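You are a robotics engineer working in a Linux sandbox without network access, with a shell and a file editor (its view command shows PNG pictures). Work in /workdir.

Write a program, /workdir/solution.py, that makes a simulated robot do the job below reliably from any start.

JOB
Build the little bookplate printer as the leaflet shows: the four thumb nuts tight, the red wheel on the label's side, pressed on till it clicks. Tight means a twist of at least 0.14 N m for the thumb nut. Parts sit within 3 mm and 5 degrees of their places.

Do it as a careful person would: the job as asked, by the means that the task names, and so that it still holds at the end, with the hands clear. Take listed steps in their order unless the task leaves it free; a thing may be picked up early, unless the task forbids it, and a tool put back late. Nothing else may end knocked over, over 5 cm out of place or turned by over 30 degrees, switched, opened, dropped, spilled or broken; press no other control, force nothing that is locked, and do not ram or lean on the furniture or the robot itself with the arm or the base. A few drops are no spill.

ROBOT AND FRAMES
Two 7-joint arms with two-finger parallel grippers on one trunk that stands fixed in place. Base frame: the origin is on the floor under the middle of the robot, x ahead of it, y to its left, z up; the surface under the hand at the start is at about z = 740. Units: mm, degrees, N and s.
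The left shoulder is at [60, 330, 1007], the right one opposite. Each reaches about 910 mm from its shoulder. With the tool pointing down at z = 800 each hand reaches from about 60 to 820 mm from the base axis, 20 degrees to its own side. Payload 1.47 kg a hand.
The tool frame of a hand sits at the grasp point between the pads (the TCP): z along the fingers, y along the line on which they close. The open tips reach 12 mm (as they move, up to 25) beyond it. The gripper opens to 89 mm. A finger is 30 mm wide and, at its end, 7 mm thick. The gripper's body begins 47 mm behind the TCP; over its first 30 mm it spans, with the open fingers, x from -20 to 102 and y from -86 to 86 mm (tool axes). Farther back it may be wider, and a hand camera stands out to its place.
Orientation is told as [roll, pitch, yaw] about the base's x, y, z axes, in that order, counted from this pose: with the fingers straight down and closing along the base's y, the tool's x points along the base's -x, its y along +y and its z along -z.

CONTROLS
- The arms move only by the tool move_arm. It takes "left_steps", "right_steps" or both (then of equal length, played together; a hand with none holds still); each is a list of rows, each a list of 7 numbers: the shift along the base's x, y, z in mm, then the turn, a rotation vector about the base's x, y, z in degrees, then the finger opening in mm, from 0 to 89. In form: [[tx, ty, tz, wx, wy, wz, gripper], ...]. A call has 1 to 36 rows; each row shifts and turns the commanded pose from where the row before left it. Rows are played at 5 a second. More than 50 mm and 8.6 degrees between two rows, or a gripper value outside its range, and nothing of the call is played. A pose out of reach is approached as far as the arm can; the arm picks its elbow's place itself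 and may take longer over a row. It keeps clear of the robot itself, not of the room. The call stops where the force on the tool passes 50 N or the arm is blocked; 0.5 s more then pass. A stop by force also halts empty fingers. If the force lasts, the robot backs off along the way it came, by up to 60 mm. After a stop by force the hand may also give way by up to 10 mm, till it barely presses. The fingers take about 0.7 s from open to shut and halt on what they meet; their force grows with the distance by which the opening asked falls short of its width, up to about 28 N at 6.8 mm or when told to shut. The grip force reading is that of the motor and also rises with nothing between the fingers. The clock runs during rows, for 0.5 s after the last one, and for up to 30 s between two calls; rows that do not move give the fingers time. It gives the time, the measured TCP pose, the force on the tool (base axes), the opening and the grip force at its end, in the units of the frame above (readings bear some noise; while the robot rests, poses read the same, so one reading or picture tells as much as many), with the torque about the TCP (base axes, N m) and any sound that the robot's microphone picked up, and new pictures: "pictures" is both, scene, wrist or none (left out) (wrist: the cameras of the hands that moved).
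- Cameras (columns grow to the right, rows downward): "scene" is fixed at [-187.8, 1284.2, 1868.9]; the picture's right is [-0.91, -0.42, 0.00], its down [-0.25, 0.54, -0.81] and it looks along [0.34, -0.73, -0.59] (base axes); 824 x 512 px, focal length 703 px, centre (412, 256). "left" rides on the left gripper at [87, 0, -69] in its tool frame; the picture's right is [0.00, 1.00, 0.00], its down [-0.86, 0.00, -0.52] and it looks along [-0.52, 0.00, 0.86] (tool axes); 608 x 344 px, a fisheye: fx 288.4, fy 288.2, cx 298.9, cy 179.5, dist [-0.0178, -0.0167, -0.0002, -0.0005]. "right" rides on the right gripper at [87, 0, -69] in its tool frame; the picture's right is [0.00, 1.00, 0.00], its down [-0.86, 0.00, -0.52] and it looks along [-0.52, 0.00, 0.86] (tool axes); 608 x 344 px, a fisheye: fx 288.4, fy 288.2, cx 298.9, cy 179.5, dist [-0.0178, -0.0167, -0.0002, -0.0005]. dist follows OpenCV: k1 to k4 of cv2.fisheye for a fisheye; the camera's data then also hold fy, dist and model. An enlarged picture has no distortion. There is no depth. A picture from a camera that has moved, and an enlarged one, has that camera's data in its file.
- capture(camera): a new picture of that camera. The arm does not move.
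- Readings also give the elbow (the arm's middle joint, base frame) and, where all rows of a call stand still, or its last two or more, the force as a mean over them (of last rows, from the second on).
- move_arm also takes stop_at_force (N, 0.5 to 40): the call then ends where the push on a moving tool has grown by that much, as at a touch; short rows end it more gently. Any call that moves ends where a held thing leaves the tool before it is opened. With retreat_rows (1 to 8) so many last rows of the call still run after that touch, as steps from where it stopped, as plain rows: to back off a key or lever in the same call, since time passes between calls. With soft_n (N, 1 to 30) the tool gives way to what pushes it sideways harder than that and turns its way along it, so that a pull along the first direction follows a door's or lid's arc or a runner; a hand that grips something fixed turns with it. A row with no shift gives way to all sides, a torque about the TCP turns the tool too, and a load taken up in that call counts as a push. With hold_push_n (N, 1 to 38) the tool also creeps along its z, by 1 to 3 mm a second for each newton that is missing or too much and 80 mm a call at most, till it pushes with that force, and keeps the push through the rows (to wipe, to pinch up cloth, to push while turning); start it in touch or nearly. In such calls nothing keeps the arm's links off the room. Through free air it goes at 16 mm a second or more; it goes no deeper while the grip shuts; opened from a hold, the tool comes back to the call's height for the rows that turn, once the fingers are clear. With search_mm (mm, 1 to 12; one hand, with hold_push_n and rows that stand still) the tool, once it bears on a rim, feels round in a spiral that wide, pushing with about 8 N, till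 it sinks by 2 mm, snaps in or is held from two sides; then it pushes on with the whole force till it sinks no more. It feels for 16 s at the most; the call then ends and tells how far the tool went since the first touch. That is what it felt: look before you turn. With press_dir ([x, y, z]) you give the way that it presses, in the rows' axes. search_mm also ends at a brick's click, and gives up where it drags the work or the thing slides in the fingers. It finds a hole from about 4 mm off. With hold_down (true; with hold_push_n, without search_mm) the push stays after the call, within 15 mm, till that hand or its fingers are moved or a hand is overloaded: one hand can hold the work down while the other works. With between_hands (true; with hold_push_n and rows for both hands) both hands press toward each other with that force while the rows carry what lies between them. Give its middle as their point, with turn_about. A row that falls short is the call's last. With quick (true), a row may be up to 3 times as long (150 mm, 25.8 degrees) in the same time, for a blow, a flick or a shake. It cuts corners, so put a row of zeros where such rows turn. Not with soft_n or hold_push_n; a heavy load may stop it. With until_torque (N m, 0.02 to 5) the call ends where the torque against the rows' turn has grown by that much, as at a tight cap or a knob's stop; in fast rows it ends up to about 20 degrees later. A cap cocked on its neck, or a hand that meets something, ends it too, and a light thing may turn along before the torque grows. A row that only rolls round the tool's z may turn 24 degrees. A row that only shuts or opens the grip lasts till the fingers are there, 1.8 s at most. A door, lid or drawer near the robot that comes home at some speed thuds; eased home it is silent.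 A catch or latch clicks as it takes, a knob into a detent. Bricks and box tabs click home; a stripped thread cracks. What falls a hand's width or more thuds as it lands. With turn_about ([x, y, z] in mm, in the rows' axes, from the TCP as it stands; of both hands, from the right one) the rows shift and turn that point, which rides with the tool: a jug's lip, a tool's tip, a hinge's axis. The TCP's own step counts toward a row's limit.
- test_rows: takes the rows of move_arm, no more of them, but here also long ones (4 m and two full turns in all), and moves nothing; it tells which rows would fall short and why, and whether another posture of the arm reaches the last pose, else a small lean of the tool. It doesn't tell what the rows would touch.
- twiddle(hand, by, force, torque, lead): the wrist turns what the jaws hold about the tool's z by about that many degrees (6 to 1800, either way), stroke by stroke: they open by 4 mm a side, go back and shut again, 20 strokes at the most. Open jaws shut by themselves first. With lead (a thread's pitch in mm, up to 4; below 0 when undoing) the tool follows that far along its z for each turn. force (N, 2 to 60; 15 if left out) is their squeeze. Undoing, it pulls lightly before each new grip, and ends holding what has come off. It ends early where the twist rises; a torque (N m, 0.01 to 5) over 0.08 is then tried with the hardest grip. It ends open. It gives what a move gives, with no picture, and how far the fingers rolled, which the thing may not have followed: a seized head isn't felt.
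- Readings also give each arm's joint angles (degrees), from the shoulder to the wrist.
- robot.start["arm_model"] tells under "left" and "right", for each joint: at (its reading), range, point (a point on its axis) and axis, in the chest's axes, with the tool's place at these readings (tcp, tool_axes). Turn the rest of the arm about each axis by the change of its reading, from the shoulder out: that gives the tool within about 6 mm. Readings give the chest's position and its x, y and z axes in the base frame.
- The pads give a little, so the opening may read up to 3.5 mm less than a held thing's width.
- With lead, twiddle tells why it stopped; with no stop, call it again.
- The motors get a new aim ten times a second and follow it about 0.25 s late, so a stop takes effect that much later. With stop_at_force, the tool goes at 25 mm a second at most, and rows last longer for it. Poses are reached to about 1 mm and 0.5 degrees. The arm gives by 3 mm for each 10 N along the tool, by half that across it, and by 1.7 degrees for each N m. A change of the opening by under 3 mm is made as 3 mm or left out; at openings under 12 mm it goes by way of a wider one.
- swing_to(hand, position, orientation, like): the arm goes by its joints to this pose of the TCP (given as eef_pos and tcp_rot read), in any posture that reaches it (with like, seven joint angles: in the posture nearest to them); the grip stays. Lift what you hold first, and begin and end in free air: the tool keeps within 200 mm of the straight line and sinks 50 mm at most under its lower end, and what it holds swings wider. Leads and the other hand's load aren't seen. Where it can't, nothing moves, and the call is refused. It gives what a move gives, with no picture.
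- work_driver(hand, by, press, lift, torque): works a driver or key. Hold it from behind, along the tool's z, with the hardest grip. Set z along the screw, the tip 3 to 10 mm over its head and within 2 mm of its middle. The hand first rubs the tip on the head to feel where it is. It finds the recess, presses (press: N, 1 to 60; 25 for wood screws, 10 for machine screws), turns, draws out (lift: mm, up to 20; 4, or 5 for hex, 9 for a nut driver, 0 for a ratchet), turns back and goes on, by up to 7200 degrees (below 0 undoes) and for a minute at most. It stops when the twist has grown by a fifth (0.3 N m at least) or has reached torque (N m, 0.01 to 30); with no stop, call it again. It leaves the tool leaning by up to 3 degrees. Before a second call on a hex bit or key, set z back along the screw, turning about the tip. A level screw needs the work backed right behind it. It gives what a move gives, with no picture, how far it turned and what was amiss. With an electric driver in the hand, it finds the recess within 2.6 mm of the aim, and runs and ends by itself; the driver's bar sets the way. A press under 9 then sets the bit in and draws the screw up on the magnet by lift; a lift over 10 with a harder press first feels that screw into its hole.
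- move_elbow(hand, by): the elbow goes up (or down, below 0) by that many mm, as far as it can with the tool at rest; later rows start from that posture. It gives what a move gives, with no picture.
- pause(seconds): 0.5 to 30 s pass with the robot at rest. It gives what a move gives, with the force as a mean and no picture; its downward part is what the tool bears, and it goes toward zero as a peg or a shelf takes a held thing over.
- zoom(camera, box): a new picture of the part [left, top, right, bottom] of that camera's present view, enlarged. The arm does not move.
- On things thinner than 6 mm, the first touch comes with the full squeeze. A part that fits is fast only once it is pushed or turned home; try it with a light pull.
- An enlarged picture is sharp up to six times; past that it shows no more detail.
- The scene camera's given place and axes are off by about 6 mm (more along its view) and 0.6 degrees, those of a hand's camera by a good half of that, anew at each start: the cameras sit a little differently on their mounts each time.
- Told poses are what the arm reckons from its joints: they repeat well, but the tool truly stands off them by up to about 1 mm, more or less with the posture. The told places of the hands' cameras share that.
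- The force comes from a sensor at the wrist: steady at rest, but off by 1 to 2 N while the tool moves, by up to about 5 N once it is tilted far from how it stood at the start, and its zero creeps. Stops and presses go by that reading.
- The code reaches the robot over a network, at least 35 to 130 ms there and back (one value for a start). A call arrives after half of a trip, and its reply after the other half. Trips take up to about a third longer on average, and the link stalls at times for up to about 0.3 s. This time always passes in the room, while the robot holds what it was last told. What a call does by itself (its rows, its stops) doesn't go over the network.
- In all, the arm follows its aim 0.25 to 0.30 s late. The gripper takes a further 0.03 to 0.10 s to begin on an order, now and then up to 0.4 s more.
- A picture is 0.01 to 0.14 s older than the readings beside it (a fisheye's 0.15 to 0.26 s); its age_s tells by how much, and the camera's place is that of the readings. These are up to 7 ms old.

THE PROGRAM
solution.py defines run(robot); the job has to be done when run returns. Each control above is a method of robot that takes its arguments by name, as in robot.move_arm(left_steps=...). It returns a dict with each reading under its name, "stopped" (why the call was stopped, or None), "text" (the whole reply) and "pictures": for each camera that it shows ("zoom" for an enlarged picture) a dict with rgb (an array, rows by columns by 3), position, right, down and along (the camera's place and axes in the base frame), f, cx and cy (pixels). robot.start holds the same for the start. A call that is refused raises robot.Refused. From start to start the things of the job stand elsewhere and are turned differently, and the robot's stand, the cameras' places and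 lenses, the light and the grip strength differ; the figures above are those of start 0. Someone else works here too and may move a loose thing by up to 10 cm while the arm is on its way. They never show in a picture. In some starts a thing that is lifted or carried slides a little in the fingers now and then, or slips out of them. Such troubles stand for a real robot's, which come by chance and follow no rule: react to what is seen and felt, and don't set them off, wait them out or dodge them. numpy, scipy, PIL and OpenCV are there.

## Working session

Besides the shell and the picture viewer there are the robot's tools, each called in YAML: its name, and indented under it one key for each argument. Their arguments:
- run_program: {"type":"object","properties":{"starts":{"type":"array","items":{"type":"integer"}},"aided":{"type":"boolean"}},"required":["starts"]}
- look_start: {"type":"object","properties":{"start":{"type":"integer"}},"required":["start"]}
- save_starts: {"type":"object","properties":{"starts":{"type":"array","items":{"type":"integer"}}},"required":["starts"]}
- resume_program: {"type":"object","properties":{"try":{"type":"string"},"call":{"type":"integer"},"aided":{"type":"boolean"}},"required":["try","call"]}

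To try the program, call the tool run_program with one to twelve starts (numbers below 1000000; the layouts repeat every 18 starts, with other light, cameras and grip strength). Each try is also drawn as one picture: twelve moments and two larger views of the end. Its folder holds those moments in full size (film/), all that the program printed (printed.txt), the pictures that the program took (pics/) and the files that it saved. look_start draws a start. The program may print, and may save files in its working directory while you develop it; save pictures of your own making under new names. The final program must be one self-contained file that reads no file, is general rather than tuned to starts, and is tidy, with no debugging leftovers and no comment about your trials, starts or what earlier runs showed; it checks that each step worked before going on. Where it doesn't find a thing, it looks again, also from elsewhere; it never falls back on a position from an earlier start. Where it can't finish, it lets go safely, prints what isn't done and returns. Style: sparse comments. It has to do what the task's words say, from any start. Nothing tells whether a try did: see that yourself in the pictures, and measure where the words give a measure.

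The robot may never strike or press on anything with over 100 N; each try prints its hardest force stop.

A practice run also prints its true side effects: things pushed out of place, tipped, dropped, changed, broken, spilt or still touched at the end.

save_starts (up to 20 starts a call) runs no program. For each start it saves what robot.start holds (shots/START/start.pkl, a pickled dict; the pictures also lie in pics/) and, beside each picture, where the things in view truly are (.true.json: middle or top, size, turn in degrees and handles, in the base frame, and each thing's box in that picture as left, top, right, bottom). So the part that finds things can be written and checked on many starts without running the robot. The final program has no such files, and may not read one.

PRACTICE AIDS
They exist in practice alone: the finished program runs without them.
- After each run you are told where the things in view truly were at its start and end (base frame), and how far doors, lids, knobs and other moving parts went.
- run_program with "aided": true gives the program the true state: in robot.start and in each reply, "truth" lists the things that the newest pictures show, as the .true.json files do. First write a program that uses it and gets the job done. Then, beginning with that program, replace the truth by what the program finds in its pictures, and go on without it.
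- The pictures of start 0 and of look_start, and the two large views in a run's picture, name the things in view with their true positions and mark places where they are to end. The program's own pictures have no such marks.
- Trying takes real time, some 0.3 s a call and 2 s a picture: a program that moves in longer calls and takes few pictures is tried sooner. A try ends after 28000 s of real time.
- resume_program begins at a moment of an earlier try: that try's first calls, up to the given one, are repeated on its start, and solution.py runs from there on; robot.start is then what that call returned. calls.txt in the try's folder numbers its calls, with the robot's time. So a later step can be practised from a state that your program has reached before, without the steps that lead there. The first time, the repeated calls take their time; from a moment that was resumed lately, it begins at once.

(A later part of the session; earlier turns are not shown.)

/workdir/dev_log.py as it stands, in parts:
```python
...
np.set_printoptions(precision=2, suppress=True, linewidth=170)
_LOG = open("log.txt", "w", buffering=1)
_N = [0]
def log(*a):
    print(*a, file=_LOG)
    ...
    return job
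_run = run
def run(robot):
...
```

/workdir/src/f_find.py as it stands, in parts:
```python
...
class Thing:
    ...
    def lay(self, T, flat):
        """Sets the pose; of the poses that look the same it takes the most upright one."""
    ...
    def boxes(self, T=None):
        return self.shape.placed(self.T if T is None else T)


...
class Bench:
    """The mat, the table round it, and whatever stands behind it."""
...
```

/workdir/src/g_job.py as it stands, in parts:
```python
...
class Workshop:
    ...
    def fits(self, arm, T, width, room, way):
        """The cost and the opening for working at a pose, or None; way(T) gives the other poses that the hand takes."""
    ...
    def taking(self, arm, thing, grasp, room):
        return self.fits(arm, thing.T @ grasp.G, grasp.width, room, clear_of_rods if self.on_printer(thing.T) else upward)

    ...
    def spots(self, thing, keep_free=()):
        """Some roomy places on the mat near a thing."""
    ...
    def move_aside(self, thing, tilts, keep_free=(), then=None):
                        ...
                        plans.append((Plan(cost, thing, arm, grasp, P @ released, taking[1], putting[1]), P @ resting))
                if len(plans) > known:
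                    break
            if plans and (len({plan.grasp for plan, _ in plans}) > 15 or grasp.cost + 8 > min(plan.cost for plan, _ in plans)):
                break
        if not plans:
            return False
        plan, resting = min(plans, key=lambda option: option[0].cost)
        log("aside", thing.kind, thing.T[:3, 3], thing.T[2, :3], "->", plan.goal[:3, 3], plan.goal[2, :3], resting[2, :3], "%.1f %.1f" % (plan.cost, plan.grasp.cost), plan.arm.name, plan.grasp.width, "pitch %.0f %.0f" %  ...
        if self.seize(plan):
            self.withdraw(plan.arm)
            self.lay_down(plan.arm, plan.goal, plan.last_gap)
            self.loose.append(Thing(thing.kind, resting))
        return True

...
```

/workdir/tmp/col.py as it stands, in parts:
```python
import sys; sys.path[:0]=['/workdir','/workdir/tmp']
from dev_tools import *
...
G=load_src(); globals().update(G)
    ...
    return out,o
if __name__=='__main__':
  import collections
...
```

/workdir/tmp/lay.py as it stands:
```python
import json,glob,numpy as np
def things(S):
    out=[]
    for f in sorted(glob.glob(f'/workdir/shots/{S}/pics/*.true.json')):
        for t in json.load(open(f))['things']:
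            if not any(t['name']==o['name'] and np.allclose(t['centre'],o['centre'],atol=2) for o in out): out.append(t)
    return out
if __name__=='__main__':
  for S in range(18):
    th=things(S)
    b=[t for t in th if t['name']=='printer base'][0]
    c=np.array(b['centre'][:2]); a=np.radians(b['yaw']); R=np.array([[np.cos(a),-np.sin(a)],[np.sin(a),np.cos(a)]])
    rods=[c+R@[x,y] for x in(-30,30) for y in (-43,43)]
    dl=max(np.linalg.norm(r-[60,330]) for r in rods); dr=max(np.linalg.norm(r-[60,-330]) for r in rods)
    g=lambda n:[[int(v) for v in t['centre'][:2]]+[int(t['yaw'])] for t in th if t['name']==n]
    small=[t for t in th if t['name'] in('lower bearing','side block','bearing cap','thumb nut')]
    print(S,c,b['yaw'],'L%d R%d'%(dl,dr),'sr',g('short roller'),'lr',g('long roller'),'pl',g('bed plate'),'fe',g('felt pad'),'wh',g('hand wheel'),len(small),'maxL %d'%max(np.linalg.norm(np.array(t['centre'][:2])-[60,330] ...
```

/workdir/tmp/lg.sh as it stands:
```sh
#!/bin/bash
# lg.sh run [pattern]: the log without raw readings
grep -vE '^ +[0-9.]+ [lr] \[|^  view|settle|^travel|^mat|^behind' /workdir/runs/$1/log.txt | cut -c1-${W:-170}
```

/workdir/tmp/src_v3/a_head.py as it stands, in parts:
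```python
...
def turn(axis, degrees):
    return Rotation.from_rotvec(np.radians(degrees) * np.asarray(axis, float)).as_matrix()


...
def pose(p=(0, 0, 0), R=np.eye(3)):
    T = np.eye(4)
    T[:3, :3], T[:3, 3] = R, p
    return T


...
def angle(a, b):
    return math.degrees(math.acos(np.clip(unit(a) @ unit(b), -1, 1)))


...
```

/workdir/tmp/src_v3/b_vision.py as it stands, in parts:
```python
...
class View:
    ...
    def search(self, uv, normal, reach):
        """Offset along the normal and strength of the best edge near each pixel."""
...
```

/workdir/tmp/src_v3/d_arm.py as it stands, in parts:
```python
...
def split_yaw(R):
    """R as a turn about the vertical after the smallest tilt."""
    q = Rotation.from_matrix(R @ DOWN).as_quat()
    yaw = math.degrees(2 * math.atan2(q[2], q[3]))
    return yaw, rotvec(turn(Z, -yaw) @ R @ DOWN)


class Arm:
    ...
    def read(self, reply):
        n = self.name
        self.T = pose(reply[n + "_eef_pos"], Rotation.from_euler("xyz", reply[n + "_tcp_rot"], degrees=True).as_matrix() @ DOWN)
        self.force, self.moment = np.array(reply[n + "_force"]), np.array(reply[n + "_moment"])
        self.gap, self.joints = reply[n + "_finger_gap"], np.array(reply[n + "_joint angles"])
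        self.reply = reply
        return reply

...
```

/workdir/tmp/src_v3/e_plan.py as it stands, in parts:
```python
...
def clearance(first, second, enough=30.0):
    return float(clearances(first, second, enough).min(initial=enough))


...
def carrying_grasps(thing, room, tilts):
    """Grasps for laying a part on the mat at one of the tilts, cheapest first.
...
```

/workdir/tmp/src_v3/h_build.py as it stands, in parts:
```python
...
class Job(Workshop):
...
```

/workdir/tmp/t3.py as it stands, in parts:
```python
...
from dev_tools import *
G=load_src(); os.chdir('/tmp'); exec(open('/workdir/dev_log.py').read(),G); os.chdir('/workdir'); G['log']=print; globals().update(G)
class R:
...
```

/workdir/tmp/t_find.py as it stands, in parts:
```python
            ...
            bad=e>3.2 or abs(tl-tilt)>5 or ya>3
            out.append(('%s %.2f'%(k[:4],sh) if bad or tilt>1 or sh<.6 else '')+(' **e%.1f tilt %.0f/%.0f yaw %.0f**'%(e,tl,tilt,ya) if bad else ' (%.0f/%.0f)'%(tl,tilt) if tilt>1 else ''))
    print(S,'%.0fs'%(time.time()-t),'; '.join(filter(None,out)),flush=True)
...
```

run_program:
  starts: [1017,2017,3007,3009,4000,4001,4003,4004,4006,4007]

```text
start 1017: the program ran to its end; ended at 573 s after 282 calls; force stops 0; side effects: none; picture: runs/032_start1017/film.png
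truly, at the start (base frame, mm): printer base middle [490.0, -35.0, 805.0], turned 89.0 degrees; lower bearing middle [442.0, 334.0, 760.0], turned 100.0 degrees; lower bearing middle [339.0, 410.0, 760.0], turned -34.0 degrees; side block middle [517.0, 387.0, 772.0], turned 73.0 degrees; side block middle [470.0, 175.0, 772.0], turned -90.0 degrees; bearing cap middle [357.0, 88.0, 757.0], turned 180.0 degrees; bearing cap middle [405.0, 175.0, 757.0], turned -90.0 degrees; short roller middle [500.0, -250.0, 767.0], turned -90.0 degrees; long roller middle [487.0, -175.0, 767.0], turned -90.0 degrees; bed plate middle [345.0, -270.0, 761.0], turned -90.0 degrees; felt pad middle [338.0, -10.0, 759.0], turned -90.0 degrees; thumb nut middle [414.0, 257.0, 755.0], turned 99.0 degrees; thumb nut middle [370.0, 270.0, 755.0], turned -21.0 degrees; thumb nut middle [355.0, 135.0, 755.0], turned -146.0 degrees; thumb nut middle [518.0, 175.0, 755.0], turned 23.0 degrees; hand wheel middle [527.0, -431.0, 763.0], turned 133.0 degrees
truly, at the end (base frame, mm): printer base middle [451.0, -32.0, 805.0], turned 89.0 degrees; lower bearing middle [408.0, -32.0, 774.0], turned 89.0 degrees; lower bearing middle [402.0, 370.0, 757.0], turned -90.0 degrees; side block middle [517.0, 387.0, 772.0], turned 73.0 degrees; side block middle [470.0, 175.0, 772.0], turned -90.0 degrees; bearing cap middle [499.0, -331.0, 757.0], turned 0.0 degrees; bearing cap middle [405.0, 175.0, 757.0], turned -90.0 degrees; short roller middle [500.0, -250.0, 767.0], turned -90.0 degrees; long roller middle [487.0, -175.0, 767.0], turned -90.0 degrees; bed plate middle [345.0, -270.0, 761.0], turned -90.0 degrees; felt pad middle [338.0, -10.0, 759.0], turned -90.0 degrees; thumb nut middle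 [414.0, 257.0, 755.0], turned 99.0 degrees; thumb nut middle [370.0, 270.0, 755.0], turned -21.0 degrees; thumb nut middle [355.0, 135.0, 755.0], turned -146.0 degrees; thumb nut middle [518.0, 175.0, 755.0], turned 23.0 degrees; hand wheel middle [527.0, -431.0, 763.0], turned 133.0 degrees
Trouble: the bearing slipped out of the fingers
Trouble: no bearing could be taken up
Trouble: no bearing could be taken up
Trouble: no bearing could be taken up
Trouble: no bearing could be taken up
Trouble: no bearing could be taken up
Trouble: no bearing could be taken up
Trouble: no bearing could be taken up
Stopped: gave up on the bearing - not done: bearing, short roller, block, plate, felt, long roller, cap, nut, wheel

start 2017: the program ran to its end; ended at 1255 s after 359 calls; force stops 0; side effects: none; picture: runs/032_start2017/film.png
truly, at the start (base frame, mm): printer base middle [535.0, -60.0, 805.0], turned -90.0 degrees; lower bearing middle [585.0, 125.0, 760.0], turned -90.0 degrees; lower bearing middle [375.0, 49.0, 760.0], turned 177.0 degrees; side block middle [575.0, 285.0, 772.0], turned -170.0 degrees; side block middle [460.0, 91.0, 772.0], turned 0.0 degrees; bearing cap middle [371.0, 360.0, 757.0], turned 113.0 degrees; bearing cap middle [466.0, 204.0, 757.0], turned -50.0 degrees; short roller middle [550.0, -300.0, 767.0], turned -90.0 degrees; long roller middle [537.0, -225.0, 767.0], turned -90.0 degrees; bed plate middle [395.0, -320.0, 761.0], turned -90.0 degrees; felt pad middle [388.0, -60.0, 759.0], turned -90.0 degrees; thumb nut middle [593.0, 210.0, 755.0], turned 132.0 degrees; thumb nut middle [494.0, 341.0, 755.0], turned -135.0 degrees; thumb nut middle [428.0, 326.0, 755.0], turned 41.0 degrees; thumb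 nut middle [532.0, 202.0, 755.0], turned 116.0 degrees; hand wheel middle [565.0, -457.0, 763.0], turned 32.0 degrees
truly, at the end (base frame, mm): printer base middle [535.0, -60.0, 805.0], turned -90.0 degrees; lower bearing middle [492.0, -59.0, 774.0], turned -91.0 degrees; lower bearing middle [578.0, -60.0, 774.0], turned 90.0 degrees; side block middle [493.0, -60.0, 808.0], turned 90.0 degrees; side block middle [579.0, -60.0, 808.0], turned -90.0 degrees; bearing cap middle [492.0, -60.0, 839.0], turned 90.0 degrees; bearing cap middle [579.0, -60.0, 839.0], turned -90.0 degrees; short roller middle [536.0, -60.0, 784.0], turned -90.0 degrees; long roller middle [526.0, -60.0, 830.0], turned -90.0 degrees; bed plate middle [536.0, -60.0, 805.0], turned -90.0 degrees; felt pad middle [535.0, -60.0, 811.0], turned -90.0 degrees; thumb nut middle [492.0, -29.0, 854.0], turned 126.0 degrees; thumb nut middle [492.0, -89.0, 854.0], turned 180.0 degrees; thumb nut middle [578.0, -30.0, 854.0], turned 9.0 degrees; thumb nut middle [578.0, -90.0, 854.0], turned 82.0 degrees; hand wheel middle [460.0, -59.0, 830.0], turned 90.0 degrees
Trouble: the fingers missed the bearing
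The printer is built.

start 3007: the program ran to its end; ended at 1422 s after 463 calls; force stops 0; side effects: none; picture: runs/032_start3007/film.png
truly, at the start (base frame, mm): printer base middle [535.0, -60.0, 805.0], turned -90.0 degrees; lower bearing middle [585.0, 125.0, 760.0], turned -90.0 degrees; lower bearing middle [375.0, 49.0, 760.0], turned 177.0 degrees; side block middle [575.0, 285.0, 772.0], turned -170.0 degrees; side block middle [460.0, 91.0, 772.0], turned 0.0 degrees; bearing cap middle [371.0, 360.0, 757.0], turned 113.0 degrees; bearing cap middle [466.0, 204.0, 757.0], turned -50.0 degrees; short roller middle [550.0, -300.0, 767.0], turned -90.0 degrees; long roller middle [537.0, -225.0, 767.0], turned -90.0 degrees; bed plate middle [395.0, -320.0, 761.0], turned -90.0 degrees; felt pad middle [388.0, -60.0, 759.0], turned -90.0 degrees; thumb nut middle [593.0, 210.0, 755.0], turned 132.0 degrees; thumb nut middle [494.0, 341.0, 755.0], turned -135.0 degrees; thumb nut middle [428.0, 326.0, 755.0], turned 41.0 degrees; thumb nut middle [532.0, 202.0, 755.0], turned 116.0 degrees; hand wheel middle [565.0, -457.0, 763.0], turned 32.0 degrees
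truly, at the end (base frame, mm): printer base middle [535.0, -60.0, 805.0], turned -90.0 degrees; lower bearing middle [493.0, -60.0, 774.0], turned -90.0 degrees; lower bearing middle [578.0, -60.0, 774.0], turned 90.0 degrees; side block middle [492.0, -60.0, 808.0], turned 90.0 degrees; side block middle [579.0, -60.0, 808.0], turned -90.0 degrees; bearing cap middle [492.0, -60.0, 839.0], turned 90.0 degrees; bearing cap middle [579.0, -60.0, 839.0], turned -90.0 degrees; short roller middle [536.0, -60.0, 784.0], turned -90.0 degrees; long roller middle [525.0, -60.0, 830.0], turned -90.0 degrees; bed plate middle [535.0, -61.0, 805.0], turned -90.0 degrees; felt pad middle [536.0, -60.0, 811.0], turned -90.0 degrees; thumb nut middle [492.0, -30.0, 854.0], turned 128.0 degrees; thumb nut middle [492.0, -90.0, 854.0], turned 180.0 degrees; thumb nut middle [578.0, -30.0, 854.0], turned 10.0 degrees; thumb nut middle [578.0, -90.0, 854.0], turned 83.0 degrees; hand wheel middle [460.0, -60.0, 830.0], turned 90.0 degrees
Trouble: the block slipped out of the fingers
Trouble: the base is not where it was
Trouble: the cap slipped out of the fingers
Trouble: the fingers missed the cap
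The printer is built.

start 3009: the program ran to its end; ended at 1732 s after 607 calls; force stops 0; side effects: none; picture: runs/032_start3009/film.png
truly, at the start (base frame, mm): printer base middle [485.0, -10.0, 805.0], turned -90.0 degrees; lower bearing middle [335.0, 155.0, 760.0], turned -176.0 degrees; lower bearing middle [410.0, 418.0, 760.0], turned 160.0 degrees; side block middle [511.0, 371.0, 772.0], turned 16.0 degrees; side block middle [296.0, 247.0, 772.0], turned 94.0 degrees; bearing cap middle [413.0, 272.0, 757.0], turned -49.0 degrees; bearing cap middle [546.0, 255.0, 757.0], turned 80.0 degrees; short roller middle [500.0, -250.0, 767.0], turned -90.0 degrees; long roller middle [487.0, -175.0, 767.0], turned -90.0 degrees; bed plate middle [345.0, -270.0, 761.0], turned -90.0 degrees; felt pad middle [338.0, -10.0, 759.0], turned -90.0 degrees; thumb nut middle [406.0, 340.0, 755.0], turned -13.0 degrees; thumb nut middle [481.0, 221.0, 755.0], turned 127.0 degrees; thumb nut middle [303.0, 399.0, 755.0], turned 27.0 degrees; thumb nut middle [356.0, 113.0, 755.0], turned 38.0 degrees; hand wheel middle [505.0, -375.0, 763.0], turned -112.0 degrees
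truly, at the end (base frame, mm): printer base middle [486.0, -10.0, 805.0], turned -90.0 degrees; lower bearing middle [442.0, -10.0, 774.0], turned 90.0 degrees; lower bearing middle [529.0, -10.0, 774.0], turned 89.0 degrees; side block middle [443.0, -10.0, 808.0], turned -89.0 degrees; side block middle [530.0, -10.0, 808.0], turned 90.0 degrees; bearing cap middle [530.0, -10.0, 839.0], turned -90.0 degrees; bearing cap middle [443.0, -10.0, 839.0], turned 90.0 degrees; short roller middle [488.0, -10.0, 784.0], turned -90.0 degrees; long roller middle [476.0, -10.0, 830.0], turned -90.0 degrees; bed plate middle [487.0, -9.0, 805.0], turned -90.0 degrees; felt pad middle [485.0, -10.0, 811.0], turned -90.0 degrees; thumb nut middle [443.0, -40.0, 854.0], turned -67.0 degrees; thumb nut middle [529.0, -40.0, 854.0], turned 96.0 degrees; thumb nut middle [443.0, 20.0, 854.0], turned 61.0 degrees; thumb nut middle [529.0, 20.0, 854.0], turned -24.0 degrees; hand wheel middle [411.0, -10.0, 830.0], turned 90.0 degrees
Trouble: the bearing slipped out of the fingers
Trouble: the fingers missed the nut
Trouble: the nut does not go in
Trouble: the nut slipped out of the fingers
Trouble: the nut does not go in
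Trouble: the nut slipped out of the fingers
Trouble: the nut slipped out of the fingers
The printer is built.

start 4000: the program ran to its end; ended at 1452 s after 452 calls; force stops 0; side effects: none; picture: runs/032_start4000/film.png
truly, at the start (base frame, mm): printer base middle [480.0, 73.0, 805.0], turned -90.0 degrees; lower bearing middle [531.0, 258.0, 760.0], turned -90.0 degrees; lower bearing middle [401.0, 379.0, 760.0], turned -90.0 degrees; side block middle [323.0, 341.0, 772.0], turned 47.0 degrees; side block middle [418.0, 267.0, 772.0], turned 2.0 degrees; bearing cap middle [317.0, 252.0, 757.0], turned -142.0 degrees; bearing cap middle [457.0, 467.0, 757.0], turned -19.0 degrees; short roller middle [495.0, -167.0, 767.0], turned -90.0 degrees; long roller middle [482.0, -92.0, 767.0], turned -90.0 degrees; bed plate middle [340.0, -186.0, 761.0], turned -90.0 degrees; felt pad middle [333.0, 74.0, 759.0], turned -90.0 degrees; thumb nut middle [536.0, 410.0, 755.0], turned 135.0 degrees; thumb nut middle [277.0, 483.0, 750.0], turned -30.0 degrees; thumb nut middle [349.0, 494.0, 755.0], turned -60.0 degrees; thumb nut middle [414.0, 214.0, 755.0], turned 34.0 degrees; hand wheel middle [536.0, -267.0, 763.0], turned 16.0 degrees
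truly, at the end (base frame, mm): printer base middle [481.0, 74.0, 805.0], turned -90.0 degrees; lower bearing middle [437.0, 74.0, 774.0], turned 90.0 degrees; lower bearing middle [524.0, 73.0, 774.0], turned 90.0 degrees; side block middle [438.0, 74.0, 808.0], turned -90.0 degrees; side block middle [524.0, 74.0, 808.0], turned -90.0 degrees; bearing cap middle [524.0, 74.0, 839.0], turned -90.0 degrees; bearing cap middle [437.0, 74.0, 839.0], turned -90.0 degrees; short roller middle [481.0, 74.0, 784.0], turned -90.0 degrees; long roller middle [471.0, 74.0, 830.0], turned -91.0 degrees; bed plate middle [481.0, 75.0, 805.0], turned -90.0 degrees; felt pad middle [480.0, 74.0, 811.0], turned -90.0 degrees; thumb nut middle [438.0, 104.0, 854.0], turned -14.0 degrees; thumb nut middle [524.0, 43.0, 854.0], turned -32.0 degrees; thumb nut middle [524.0, 103.0, 854.0], turned -120.0 degrees; thumb nut middle [438.0, 44.0, 854.0], turned 38.0 degrees; hand wheel middle [405.0, 75.0, 830.0], turned -91.0 degrees
Trouble: the bearing slipped out of the fingers
Trouble: the fingers missed the nut
Trouble: the nut slipped out of the fingers
Trouble: the nut slipped out of the fingers
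The printer is built.

start 4001: the program ran to its end; ended at 1182 s after 323 calls; force stops 0; side effects: none; picture: runs/032_start4001/film.png
truly, at the start (base frame, mm): printer base middle [635.0, 40.0, 805.0], turned -90.0 degrees; lower bearing middle [685.0, 225.0, 760.0], turned -90.0 degrees; lower bearing middle [617.0, 421.0, 760.0], turned -19.0 degrees; side block middle [685.0, 345.0, 772.0], turned -90.0 degrees; side block middle [571.0, 178.0, 772.0], turned -16.0 degrees; bearing cap middle [620.0, 345.0, 757.0], turned -90.0 degrees; bearing cap middle [566.0, 299.0, 757.0], turned -57.0 degrees; short roller middle [650.0, -200.0, 767.0], turned -90.0 degrees; long roller middle [637.0, -125.0, 767.0], turned -90.0 degrees; bed plate middle [495.0, -220.0, 761.0], turned -90.0 degrees; felt pad middle [488.0, 40.0, 759.0], turned -90.0 degrees; thumb nut middle [521.0, 400.0, 755.0], turned -76.0 degrees; thumb nut middle [487.0, 223.0, 755.0], turned 150.0 degrees; thumb nut middle [460.0, 158.0, 755.0], turned 74.0 degrees; thumb nut middle [426.0, 267.0, 746.0], turned 91.0 degrees; hand wheel middle [583.0, -310.0, 763.0], turned -99.0 degrees
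truly, at the end (base frame, mm): printer base middle [635.0, 40.0, 805.0], turned -90.0 degrees; lower bearing middle [593.0, 41.0, 774.0], turned -90.0 degrees; lower bearing middle [679.0, 41.0, 774.0], turned -91.0 degrees; side block middle [593.0, 41.0, 808.0], turned 90.0 degrees; side block middle [679.0, 40.0, 808.0], turned -90.0 degrees; bearing cap middle [592.0, 41.0, 839.0], turned 90.0 degrees; bearing cap middle [679.0, 40.0, 839.0], turned -90.0 degrees; short roller middle [637.0, 41.0, 784.0], turned -90.0 degrees; long roller middle [626.0, 41.0, 830.0], turned -90.0 degrees; bed plate middle [635.0, 40.0, 805.0], turned -90.0 degrees; felt pad middle [635.0, 40.0, 811.0], turned -90.0 degrees; thumb nut middle [678.0, 10.0, 854.0], turned -105.0 degrees; thumb nut middle [678.0, 70.0, 854.0], turned 143.0 degrees; thumb nut middle [592.0, 11.0, 854.0], turned 74.0 degrees; thumb nut middle [592.0, 71.0, 854.0], turned 77.0 degrees; hand wheel middle [560.0, 41.0, 830.0], turned -90.0 degrees
The printer is built.

start 4003: the program ran to its end; ended at 1336 s after 393 calls; force stops 0; side effects: none; picture: runs/032_start4003/film.png
truly, at the start (base frame, mm): printer base middle [585.0, -60.0, 805.0], turned -90.0 degrees; lower bearing middle [635.0, 125.0, 760.0], turned -90.0 degrees; lower bearing middle [480.0, 100.0, 760.0], turned 45.0 degrees; side block middle [622.0, 284.0, 772.0], turned 55.0 degrees; side block middle [596.0, 109.0, 772.0], turned -77.0 degrees; bearing cap middle [545.0, 194.0, 757.0], turned 84.0 degrees; bearing cap middle [376.0, 252.0, 748.0], turned 87.0 degrees; short roller middle [600.0, -300.0, 767.0], turned -90.0 degrees; long roller middle [587.0, -225.0, 767.0], turned -90.0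 degrees; bed plate middle [445.0, -320.0, 761.0], turned -90.0 degrees; felt pad middle [438.0, -60.0, 759.0], turned -90.0 degrees; thumb nut middle [540.0, 295.0, 755.0], turned -83.0 degrees; thumb nut middle [477.0, 206.0, 755.0], turned -42.0 degrees; thumb nut middle [489.0, 330.0, 755.0], turned -63.0 degrees; thumb nut middle [401.0, 112.0, 755.0], turned -22.0 degrees; hand wheel middle [526.0, -432.0, 763.0], turned -156.0 degrees
truly, at the end (base frame, mm): printer base middle [586.0, -60.0, 805.0], turned -90.0 degrees; lower bearing middle [542.0, -60.0, 774.0], turned -89.0 degrees; lower bearing middle [629.0, -59.0, 774.0], turned 90.0 degrees; side block middle [629.0, -59.0, 808.0], turned -90.0 degrees; side block middle [542.0, -59.0, 808.0], turned -90.0 degrees; bearing cap middle [629.0, -59.0, 839.0], turned 90.0 degrees; bearing cap middle [542.0, -59.0, 839.0], turned -90.0 degrees; short roller middle [587.0, -59.0, 784.0], turned -90.0 degrees; long roller middle [576.0, -59.0, 830.0], turned -90.0 degrees; bed plate middle [586.0, -59.0, 805.0], turned 90.0 degrees; felt pad middle [586.0, -60.0, 811.0], turned -90.0 degrees; thumb nut middle [543.0, -90.0, 854.0], turned -113.0 degrees; thumb nut middle [629.0, -90.0, 854.0], turned -87.0 degrees; thumb nut middle [543.0, -30.0, 854.0], turned -99.0 degrees; thumb nut middle [629.0, -30.0, 854.0], turned 9.0 degrees; hand wheel middle [510.0, -59.0, 830.0], turned -90.0 degrees
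Trouble: the bearing slipped out of the fingers
Trouble: the fingers missed the nut
The printer is built.

start 4004: the program ran to its end; ended at 1236 s after 351 calls; force stops 0; side effects: none; picture: runs/032_start4004/film.png
truly, at the start (base frame, mm): printer base middle [502.0, 28.0, 805.0], turned -83.0 degrees; lower bearing middle [580.0, 204.0, 760.0], turned 120.0 degrees; lower bearing middle [387.0, 466.0, 760.0], turned 36.0 degrees; side block middle [495.0, 421.0, 772.0], turned -72.0 degrees; side block middle [518.0, 207.0, 772.0], turned -94.0 degrees; bearing cap middle [468.0, 309.0, 757.0], turned -26.0 degrees; bearing cap middle [537.0, 316.0, 757.0], turned -84.0 degrees; short roller middle [546.0, -196.0, 767.0], turned -90.0 degrees; long roller middle [534.0, -121.0, 767.0], turned -90.0 degrees; bed plate middle [391.0, -215.0, 761.0], turned -90.0 degrees; felt pad middle [385.0, 45.0, 759.0], turned -90.0 degrees; thumb nut middle [325.0, 308.0, 752.0], turned -86.0 degrees; thumb nut middle [456.0, 226.0, 755.0], turned -19.0 degrees; thumb nut middle [331.0, 367.0, 751.0], turned -56.0 degrees; thumb nut middle [365.0, 170.0, 755.0], turned -94.0 degrees; hand wheel middle [477.0, -360.0, 763.0], turned 47.0 degrees
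truly, at the end (base frame, mm): printer base middle [503.0, 29.0, 805.0], turned -83.0 degrees; lower bearing middle [460.0, 23.0, 774.0], turned 97.0 degrees; lower bearing middle [545.0, 34.0, 774.0], turned -82.0 degrees; side block middle [460.0, 23.0, 808.0], turned -83.0 degrees; side block middle [546.0, 34.0, 808.0], turned -83.0 degrees; bearing cap middle [546.0, 34.0, 839.0], turned -83.0 degrees; bearing cap middle [460.0, 23.0, 839.0], turned -83.0 degrees; short roller middle [504.0, 28.0, 784.0], turned -83.0 degrees; long roller middle [493.0, 28.0, 830.0], turned -83.0 degrees; bed plate middle [503.0, 27.0, 805.0], turned -83.0 degrees; felt pad middle [503.0, 29.0, 811.0], turned -83.0 degrees; thumb nut middle [456.0, 53.0, 854.0], turned 164.0 degrees; thumb nut middle [464.0, -6.0, 854.0], turned -59.0 degrees; thumb nut middle [549.0, 4.0, 854.0], turned 135.0 degrees; thumb nut middle [542.0, 63.0, 854.0], turned -92.0 degrees; hand wheel middle [428.0, 20.0, 830.0], turned 97.0 degrees
The printer is built.

start 4006: the program ran to its end; ended at 1383 s after 408 calls; force stops 0; side effects: none; picture: runs/032_start4006/film.png
truly, at the start (base frame, mm): printer base middle [582.0, 129.0, 805.0], turned -90.0 degrees; lower bearing middle [623.0, 288.0, 760.0], turned -45.0 degrees; lower bearing middle [502.0, 434.0, 760.0], turned -90.0 degrees; side block middle [624.0, 424.0, 772.0], turned 65.0 degrees; side block middle [567.0, 314.0, 772.0], turned -90.0 degrees; bearing cap middle [567.0, 434.0, 757.0], turned -90.0 degrees; bearing cap middle [477.0, 281.0, 757.0], turned -84.0 degrees; short roller middle [597.0, -111.0, 767.0], turned -90.0 degrees; long roller middle [585.0, -36.0, 767.0], turned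 -90.0 degrees; bed plate middle [442.0, -131.0, 761.0], turned -90.0 degrees; felt pad middle [435.0, 129.0, 759.0], turned -90.0 degrees; thumb nut middle [436.0, 541.0, 755.0], turned -169.0 degrees; thumb nut middle [393.0, 273.0, 755.0], turned 179.0 degrees; thumb nut middle [483.0, 524.0, 755.0], turned 53.0 degrees; thumb nut middle [380.0, 360.0, 751.0], turned 33.0 degrees; hand wheel middle [647.0, -217.0, 763.0], turned 157.0 degrees
truly, at the end (base frame, mm): printer base middle [582.0, 130.0, 805.0], turned -90.0 degrees; lower bearing middle [539.0, 130.0, 774.0], turned 90.0 degrees; lower bearing middle [626.0, 130.0, 774.0], turned 90.0 degrees; side block middle [626.0, 130.0, 808.0], turned -90.0 degrees; side block middle [540.0, 130.0, 808.0], turned 90.0 degrees; bearing cap middle [626.0, 130.0, 839.0], turned 90.0 degrees; bearing cap middle [539.0, 130.0, 839.0], turned -90.0 degrees; short roller middle [583.0, 131.0, 784.0], turned -90.0 degrees; long roller middle [573.0, 131.0, 830.0], turned -90.0 degrees; bed plate middle [582.0, 129.0, 805.0], turned -90.0 degrees; felt pad middle [582.0, 129.0, 811.0], turned -90.0 degrees; thumb nut middle [539.0, 100.0, 854.0], turned 129.0 degrees; thumb nut middle [625.0, 100.0, 854.0], turned 164.0 degrees; thumb nut middle [625.0, 160.0, 854.0], turned 8.0 degrees; thumb nut middle [539.0, 160.0, 854.0], turned 40.0 degrees; hand wheel middle [507.0, 131.0, 830.0], turned -90.0 degrees
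Trouble: the block slipped out of the fingers
Trouble: the nut slipped out of the fingers
The printer is built.

start 4007: the program ran to its end; ended at 1340 s after 384 calls; force stops 0; side effects: none; picture: runs/032_start4007/film.png
truly, at the start (base frame, mm): printer base middle [585.0, -10.0, 805.0], turned -90.0 degrees; lower bearing middle [484.0, 239.0, 760.0], turned -43.0 degrees; lower bearing middle [547.0, 399.0, 760.0], turned 155.0 degrees; side block middle [601.0, 309.0, 772.0], turned -76.0 degrees; side block middle [555.0, 169.0, 772.0], turned -79.0 degrees; bearing cap middle [451.0, 307.0, 757.0], turned -8.0 degrees; bearing cap middle [373.0, 233.0, 748.0], turned 93.0 degrees; short roller middle [600.0, -250.0, 767.0], turned -90.0 degrees; long roller middle [587.0, -175.0, 767.0], turned -90.0 degrees; bed plate middle [445.0, -270.0, 761.0], turned -90.0 degrees; felt pad middle [438.0, -10.0, 759.0], turned -90.0 degrees; thumb nut middle [403.0, 353.0, 755.0], turned 177.0 degrees; thumb nut middle [448.0, 102.0, 755.0], turned -160.0 degrees; thumb nut middle [378.0, 115.0, 752.0], turned -95.0 degrees; thumb nut middle [528.0, 309.0, 755.0], turned -31.0 degrees; hand wheel middle [602.0, -422.0, 763.0], turned 92.0 degrees
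truly, at the end (base frame, mm): printer base middle [586.0, -10.0, 805.0], turned -90.0 degrees; lower bearing middle [629.0, -9.0, 774.0], turned -89.0 degrees; lower bearing middle [543.0, -9.0, 774.0], turned 90.0 degrees; side block middle [543.0, -9.0, 808.0], turned -90.0 degrees; side block middle [630.0, -9.0, 808.0], turned -90.0 degrees; bearing cap middle [630.0, -9.0, 839.0], turned -90.0 degrees; bearing cap middle [543.0, -9.0, 839.0], turned -90.0 degrees; short roller middle [586.0, -9.0, 784.0], turned -90.0 degrees; long roller middle [576.0, -9.0, 830.0], turned -90.0 degrees; bed plate middle [585.0, -9.0, 805.0], turned -90.0 degrees; felt pad middle [586.0, -9.0, 811.0], turned -90.0 degrees; thumb nut middle [543.0, -40.0, 854.0], turned 152.0 degrees; thumb nut middle [629.0, -40.0, 854.0], turned -162.0 degrees; thumb nut middle [543.0, 20.0, 854.0], turned 127.0 degrees; thumb nut middle [629.0, 20.0, 854.0], turned -60.0 degrees; hand wheel middle [511.0, -9.0, 830.0], turned -90.0 degrees
Trouble: the fingers missed the bearing
The printer is built.
```

```bash
cd /workdir && grep -h MEM runs/032*/log.txt | tr -s ' \\t' ' ' | cut -c1-80 | tr '\n' ' '; echo; W=190 tmp/lg.sh 032_start1017 | grep -v "^confirm\|^calib" | sed -n '16,60p'; grep -E "^  view" runs/032_start1017/log.txt | tail -12 | tr '\n' ';'
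```

```text
MEM ['VmHWM: 290812 kB n', 'RssAnon: 226812 kB n'] MEM ['VmHWM: 281728 kB n', 'RssAnon: 209944 kB n'] MEM ['VmHWM: 291456 kB n', 'RssAnon: 199488 kB n'] MEM ['VmHWM: 297184 kB n', 'RssAnon: 244704 kB n'] MEM ['VmHWM: 292316 kB n', 'RssAnon: 200256 kB n'] MEM ['VmHWM: 291736 kB n', 'RssAnon: 214228 kB n'] MEM ['VmHWM: 292240 kB n', 'RssAnon: 223236 kB n'] MEM ['VmHWM: 287940 kB n', 'RssAnon: 210084 kB n'] MEM ['VmHWM: 297400 kB n', 'RssAnon: 244748 kB n'] MEM ['VmHWM: 292384 kB n', 'RssAnon: 227520 kB n'] 
find nut False [518.43 174.9  757.5 ] [0. 0. 1.] merit 1.80 filled 0.77 share 0.84 True 2310
base [491.09 -36.15 749.09] [ -0.12  -0.1  -91.13] 0.86
label [np.float32(-0.060202867), np.float32(-0.039836578)]
aside cap [357.22  87.59 757.  ] [-0. -0.  1.] -> [ 499.73 -330.61  757.  ] [0. 0. 1.] [0. 0. 1.] 8.2 1.8 right 16.0 pitch 0 0
look cap [356.89  88.06 757.  ] [-0.32  0.46  0.  ] [ 0.   -0.    0.02] 0.92 True
in hand cap [ 0.58  0.05 -1.03] [ 0.14 -0.18  0.34] 0.99
draw [ 5.18 40.94  5.16 43.28]
base [489.46 -34.81 749.55] [ 0.01  0.11 88.8 ] 0.82
base [470.47 -34.08 749.56] [-0.    0.11 97.26] 0.87
draw [ 7.18 29.48  6.04 11.94]
base [471.06 -34.26 749.26] [ 0.05 -0.04 97.52] 0.95
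base [450.77 -32.37 749.34] [ 0.07 -0.11 88.86] 0.97
draw [2.2  0.54 2.18 2.9 ]
===== bearing
plan bearing ('5.7', array([442.74, 333.89, 760.  ]), 'left', array([-0. ,  0. , 27.7]), array([ 0.,  0., -1.]), (30, 30), 89)
look bearing [442.39 333.87 760.  ] [-0.35 -0.02  0.  ] [-0.    0.   -0.04] 0.97 True
base [450.84 -31.98 748.82] [ 0.13 -0.03 88.6 ] 0.97
in hand bearing [-0.02  0.   -0.27] [ 0.02 -0.64 -0.09] 0.92
lower bearing 67.5
searched bearing -12.6 [  0.54   0.58 -12.63]
lower bearing -0.4
base [450.99 -32.18 749.01] [ 0.12 -0.09 88.69] 0.93
check bearing [-0.47 -0.61  0.  ] [-0.   0.   0.1] 0.89
STATE bearing1 clock 193.3
===== bearing
plan bearing None
aside bearing [339.68 410.11 760.  ] [ 0. -0.  1.] -> [401.51 369.64 760.  ] [0. 0. 1.] [0. 0. 1.] 14.3 2.3 left 16.0 pitch 10 10
look bearing [339.28 409.92 760.  ] [-0.4 -0.2  0. ] [-0.   -0.   -0.04] 0.95 True
in hand bearing [ 0.4   0.08 -1.08] [ 0.14 -0.2   0.02] 0.88
plan bearing ('5.0', array([401.51, 369.64, 760.  ]), 'left', array([-0. ,  0. , 27.7]), array([ 0.,  0., -1.]), (30, 30), 89)
look bearing [400.67 370.03 760.  ] [-0.84  0.39  0.  ] [-0.    0.    0.38] 0.99 True
TROUBLE the bearing slipped out of the fingers
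find bearing False [397.45  91.65 757.  ] [-0. -1.  0.] merit 1.83 filled 0.77 share 0.93 True 2500
plan bearing None
aside bearing [397.45  91.65 757.  ] [-0. -1.  0.] -> [401.51 369.64 757.  ] [ 0. -1.  0.] [ 0. -1.  0.] 9.5 5.8 left 84.0 pitch 0 0
look bearing [397.37  92.14 757.  ] [-0.08  0.49  0.  ] [-0.    0.    0.09] 0.98 True
in hand bearing [-0.05  0.03 -0.57] [-0.04 -0.83  0.09] 0.95
plan bearing None
TROUBLE no bearing could be taken up
plan bearing None
TROUBLE no bearing could be taken up
plan bearing None
TROUBLE no bearing could be taken up
plan bearing None
TROUBLE no bearing could be taken up
  view 88 right [ 475.2 -323.3  999.1] 88.8;  view 89 right [ 374.5 -442.9 1000.4] 88.8;  view 90 right [ 375.6   37.8 1001.1] 88.8;  view 91 right [ 475.6  -82.8 1000. ] 88.8;  view 92 right [ 375.6 -202.5 1000.1] 88.8;  view 93 right [ 475.3 -323.6  999.3] 88.8;  view 94 right [ 374.9 -442.1 1001.1] 88.8;  view 95 left [ 381.2  -58.  1003. ] 88.8;  view 96 left [ 481.4   62.5 1001. ] 88.8;  view 97 left [ 381.8  181.9 1002.4] 88.8;  view 98 left [ 482.3  302.1 1001.8] 88.8;  view 99 left [ 383.3  421.6 1002.1] 88.8;
```

View /workdir/runs/032_start1017/film.png

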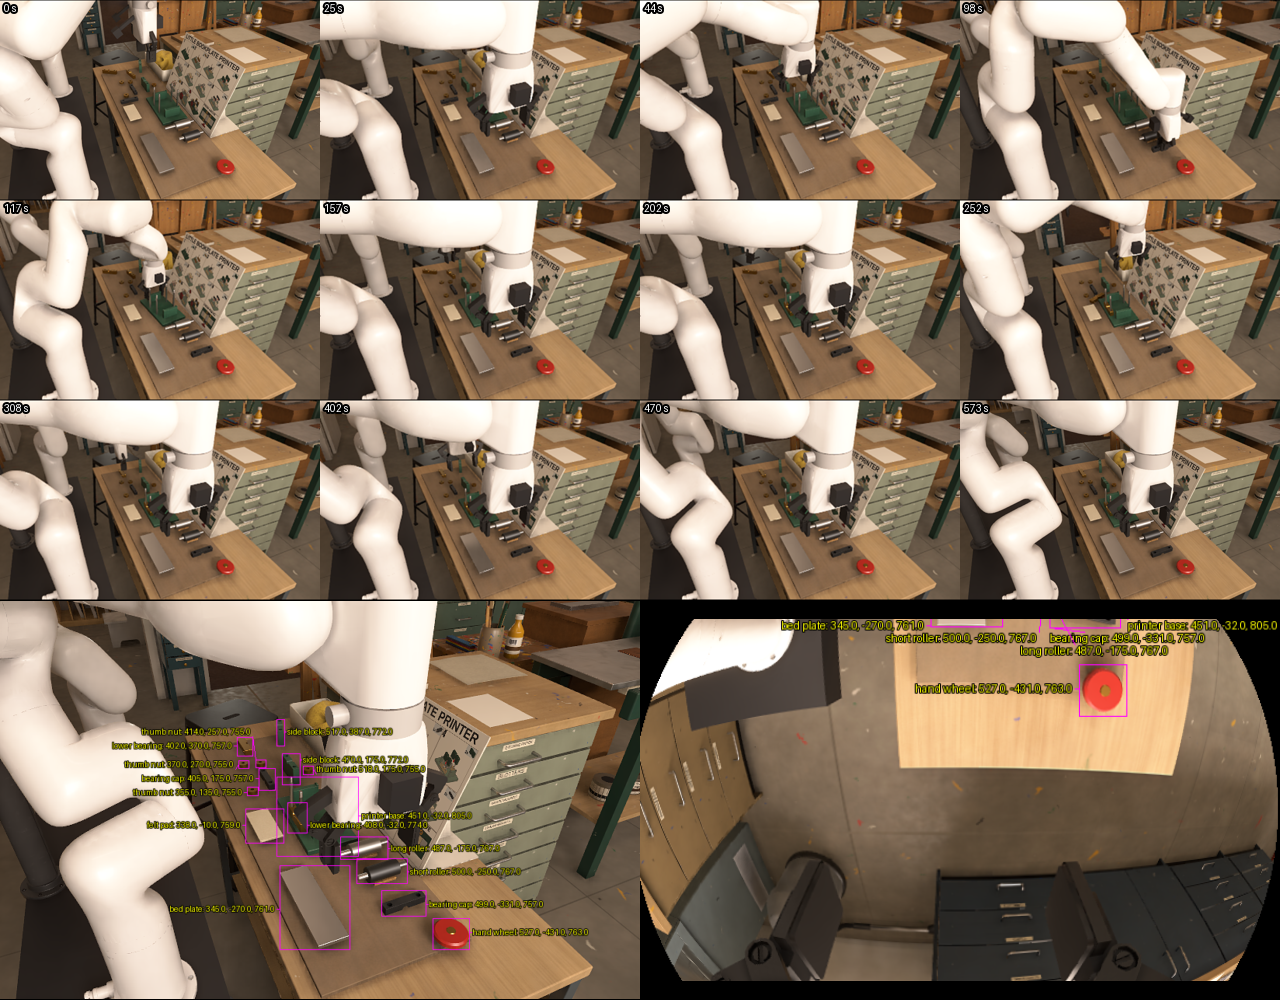

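```bash
cd /workdir && cat tmp/col.py | head -30; cat > tmp/t10.py <<'EOF'
import sys,time; sys.path[:0]=['/workdir','/workdir/tmp']
from col import *
import pickle
np.set_printoptions(precision=1,suppress=True,linewidth=170)
exec(compile(open('dev_log.py').read().replace('open("log.txt", "w", buffering=1)','sys.stdout').split('_run = run')[0],'x','exec'),G|{'sys':sys},G) if 0 else None
G['log']=print
class R:
    class Refused(Exception): pass
def load(path):
    d=pickle.load(open(path,'rb')); r=R()
    job = Job.__new__(Job); job.__dict__.update(d); job.robot, job.memo, job.arms, job.failures = r, {}, [], (Trouble,)
    for x in d["arms"]:
        a = Arm.__new__(Arm); a.__dict__.update(x); a.robot, a.held = r, None; job.arms.append(a)
    job.bench = Bench.__new__(Bench); job.bench.__dict__.update(d["bench"]); job.loose = [Thing(*t) for t in d["loose"]]
    return job
if __name__=='__main__':
    job=load('runs/032_start1017/state_bearing1.pkl')
    th=[t for t in job.loose if t.kind=='bearing'][0]
    th.lay(pose((401.5,369.6,757),turn(Z,-90)@turn(X,-90)),True); print(th.T[2,:3])
    room=job.room(th); gs=carrying_grasps(th,room,(0,)); print(len(gs))
    print('spots',job.spots(th))
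    for g,rel,rest in gs[:60]:
        T=th.T@g.G
        tk=[job.taking(a,th,g,room) for a in job.arms]
        n=[sum(job.fits(a,pose(s,turn(Z,y))@rel@g.G,g.width,room,upward) is not None for s in job.spots(th) for y in range(0,360,30)) if t else '-' for a,t in zip(job.arms,tk)]
        print('%.1f'%g.cost,g.width,'pitch %.0f %.0f'%(angle(T[:3,2],-Z),angle((rel@g.G)[:3,2],-Z)),'camera up' if T[2,0]>0 else 'down','yaw %.0f'%split_yaw(T[:3,:3])[0],'clear %.1f'%clearance(job.arms[0].boxes(T,89),room),[t and round(t[0],1) for t in tk],n)
EOF
python3 tmp/t10.py
```

```text
import sys; sys.path[:0]=['/workdir','/workdir/tmp']
from dev_tools import *
from lay import things
G=load_src(); globals().update(G)
NAMES = {"lower bearing": "bearing", "side block": "block", "bearing cap": "cap", "thumb nut": "nut", "short roller": "short roller",
         "long roller": "long roller", "bed plate": "plate", "felt pad": "felt", "hand wheel": "wheel","printer base":"base"}
def truth(S):
    out=[]
    for t in things(S%18):
        c=np.array(t['centre'],float); k=NAMES[t['name']]; T=pose(c,turn(Z,t['yaw']))
        if k=='base': T[2,3]=749
        if k == "nut": T[2, 3] += 2
        if k == "wheel": T[2, 3] += 6.5
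        if k == "short roller": T = pose(c, turn(Z, 180)); o = c[:2] - [15, -240]
        if k == "long roller": T = pose(c + [12.5, 0, 0], turn(Z, 180))
        out.append((k,T,0 if 'roller' in k else t['tilt']))
    return out,o
if __name__=='__main__':
  import collections
  pts=collections.defaultdict(list)
  for S in (18,20,22,26,30,31):
    th,o=truth(S)
    for n in range(1,10):
        v=load_view(G,f'019_start{S}',n)
        L=np.log(v.rgb.astype(np.float32)+4)
        def mask(boxes,grow):
            m=np.zeros(L.shape[:2],np.uint8)
            for b in boxes:
                c=corners([b],grow)
                if ((c-v.eye)@v.R)[:,2].min()<5: continue
[ 0. -1.  0.]
70
spots [array([401.5, 369.6, 749. ]), array([521.3, 289.3, 749. ]), array([441.4, 309.5, 749. ]), array([520.8, 109.3, 749. ]), array([341.4, 329.8, 749. ])]
17.5 84.0 pitch 30 42 down yaw 180 clear -13.4 [None, None] ['-', '-']
17.5 84.0 pitch 30 42 camera up yaw 0 clear 3.1 [None, None] ['-', '-']
17.7 84.0 pitch 40 32 down yaw 180 clear -22.5 [None, None] ['-', '-']
17.7 84.0 pitch 40 32 camera up yaw 0 clear 2.1 [None, None] ['-', '-']
18.2 84.0 pitch 20 52 down yaw 180 clear -3.5 [None, None] ['-', '-']
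18.2 84.0 pitch 20 52 camera up yaw 0 clear 3.0 [None, None] ['-', '-']
18.5 84.0 pitch 50 22 down yaw 180 clear -36.2 [None, None] ['-', '-']
18.5 84.0 pitch 50 22 camera up yaw 0 clear -11.3 [None, None] ['-', '-']
19.5 84.0 pitch 40 41 down yaw 180 clear -25.4 [None, None] ['-', '-']
19.5 84.0 pitch 40 41 camera up yaw 0 clear 1.9 [None, None] ['-', '-']
19.6 84.0 pitch 30 51 down yaw 180 clear -13.4 [None, None] ['-', '-']
19.6 84.0 pitch 30 51 camera up yaw 0 clear 3.1 [None, None] ['-', '-']
20.0 84.0 pitch 50 22 down yaw 180 clear -30.3 [None, None] ['-', '-']
20.0 84.0 pitch 50 22 camera up yaw 0 clear -5.4 [None, None] ['-', '-']
20.1 84.0 pitch 50 31 down yaw 180 clear -39.1 [None, None] ['-', '-']
20.1 84.0 pitch 50 31 camera up yaw 0 clear -14.2 [None, None] ['-', '-']
20.2 84.0 pitch 60 12 down yaw 180 clear -39.1 [None, None] ['-', '-']
20.2 84.0 pitch 60 12 camera up yaw 0 clear -32.5 [None, None] ['-', '-']
20.3 84.0 pitch 10 62 down yaw 180 clear 6.3 [np.float64(2.0), None] [0, '-']
20.3 84.0 pitch 10 62 camera up yaw 0 clear 6.3 [None, None] ['-', '-']
20.6 84.0 pitch 20 61 down yaw 180 clear -3.5 [None, None] ['-', '-']
20.6 84.0 pitch 20 61 camera up yaw 0 clear 4.0 [None, None] ['-', '-']
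20.7 84.0 pitch 60 12 down yaw 180 clear -39.1 [None, None] ['-', '-']
20.7 84.0 pitch 60 12 camera up yaw 0 clear -30.8 [None, None] ['-', '-']
21.3 84.0 pitch 60 21 down yaw 180 clear -39.1 [None, None] ['-', '-']
21.3 84.0 pitch 60 21 camera up yaw 0 clear -38.0 [None, None] ['-', '-']
22.0 84.0 pitch 50 40 down yaw 180 clear -39.1 [None, None] ['-', '-']
22.0 84.0 pitch 50 40 camera up yaw 0 clear -14.8 [None, None] ['-', '-']
22.1 84.0 pitch 40 50 down yaw 180 clear -28.3 [None, None] ['-', '-']
22.1 84.0 pitch 40 50 camera up yaw 0 clear 1.5 [None, None] ['-', '-']
22.4 84.0 pitch 30 60 down yaw 180 clear -16.3 [None, None] ['-', '-']
22.4 84.0 pitch 30 60 camera up yaw 0 clear 3.4 [None, None] ['-', '-']
22.5 84.0 pitch 60 21 down yaw 180 clear -39.1 [None, None] ['-', '-']
22.5 84.0 pitch 60 21 camera up yaw 0 clear -34.8 [None, None] ['-', '-']
22.9 84.0 pitch 40 32 down yaw 180 clear -17.0 [None, None] ['-', '-']
22.9 84.0 pitch 40 32 camera up yaw 0 clear 10.1 [None, None] ['-', '-']
23.0 84.0 pitch 20 52 down yaw 180 clear -8.6 [None, None] ['-', '-']
23.0 84.0 pitch 20 52 camera up yaw 0 clear 3.6 [None, None] ['-', '-']
23.0 84.0 pitch 60 30 down yaw 180 clear -43.5 [None, None] ['-', '-']
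23.0 84.0 pitch 60 30 camera up yaw 0 clear -43.5 [None, None] ['-', '-']
23.4 84.0 pitch 70 2 down yaw 180 clear -59.0 [None, None] ['-', '-']
23.4 84.0 pitch 70 2 camera up yaw 0 clear -59.0 [None, None] ['-', '-']
23.5 84.0 pitch 10 62 down yaw 180 clear 3.2 [np.float64(2.9), None] [0, '-']
23.5 84.0 pitch 10 62 camera up yaw 0 clear 3.2 [None, None] ['-', '-']
23.6 84.0 pitch 70 11 down yaw 180 clear -61.4 [None, None] ['-', '-']
23.6 84.0 pitch 70 11 camera up yaw 0 clear -61.4 [None, None] ['-', '-']
23.6 84.0 pitch 20 70 down yaw 180 clear -6.4 [None, None] ['-', '-']
23.6 84.0 pitch 20 70 camera up yaw 0 clear 2.9 [None, None] ['-', '-']
23.7 84.0 pitch 70 2 down yaw 180 clear -57.9 [None, None] ['-', '-']
23.7 84.0 pitch 70 2 camera up yaw 0 clear -57.9 [None, None] ['-', '-']
23.8 84.0 pitch 70 11 down yaw 180 clear -59.5 [None, None] ['-', '-']
23.8 84.0 pitch 70 11 camera up yaw 0 clear -59.5 [None, None] ['-', '-']
24.7 84.0 pitch 70 20 down yaw 180 clear -67.1 [None, None] ['-', '-']
24.7 84.0 pitch 70 20 camera up yaw 0 clear -67.1 [None, None] ['-', '-']
25.2 84.0 pitch 20 61 down yaw 180 clear -8.6 [None, None] ['-', '-']
25.2 84.0 pitch 20 61 camera up yaw 0 clear 3.6 [None, None] ['-', '-']
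25.2 84.0 pitch 50 31 down yaw 180 clear -30.3 [None, None] ['-', '-']
25.2 84.0 pitch 50 31 camera up yaw 0 clear -5.4 [None, None] ['-', '-']
25.9 84.0 pitch 70 20 down yaw 180 clear -64.1 [None, None] ['-', '-']
25.9 84.0 pitch 70 20 camera up yaw 0 clear -64.1 [None, None] ['-', '-']
```

```bash
cd /workdir && cat > tmp/slips.py <<'EOF'
import glob,re,sys,numpy as np
for f in sorted(sum((glob.glob(f'runs/{r}_*/log.txt') for r in sys.argv[1:]),[])):
    L=open(f).read().split('\n'); base=None
    for i,l in enumerate(L):
        if l.startswith('base ['): base=np.array(re.findall(r'-?\d+\.?\d*',l)[:2],float)
        m=re.match(r'TROUBLE the (.*) slipped',l)
        if m:
            k=m[1]; prev=[x for x in L[:i] if re.match(r' +[\d.]+ [lr] \[',x)][-1]
            at=re.search(r'\[.*?\]',prev)[0]
            nxt=[x for x in L[i+1:i+150] if x.startswith('find '+k)][:1]
            n=re.findall(r'\[.*?\]',nxt[0]) if nxt else ['','']
            p=np.array(n[0][1:-1].split(),float) if nxt else np.zeros(3)
            print(f[5:-8],k,'hand',at,'->',p.round(),'rel',(p[:2]-base).round(),n[1])
EOF
python3 tmp/slips.py 021 022 027 030 031 032 | tr -s ' '
```

```text
Traceback (most recent call last):
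  File "/workdir/tmp/slips.py", line 13, in <module>
    print(f[5:-8],k,'hand',at,'->',p.round(),'rel',(p[:2]-base).round(),n[1])
                                                                        ~^^^
IndexError: list index out of range
```

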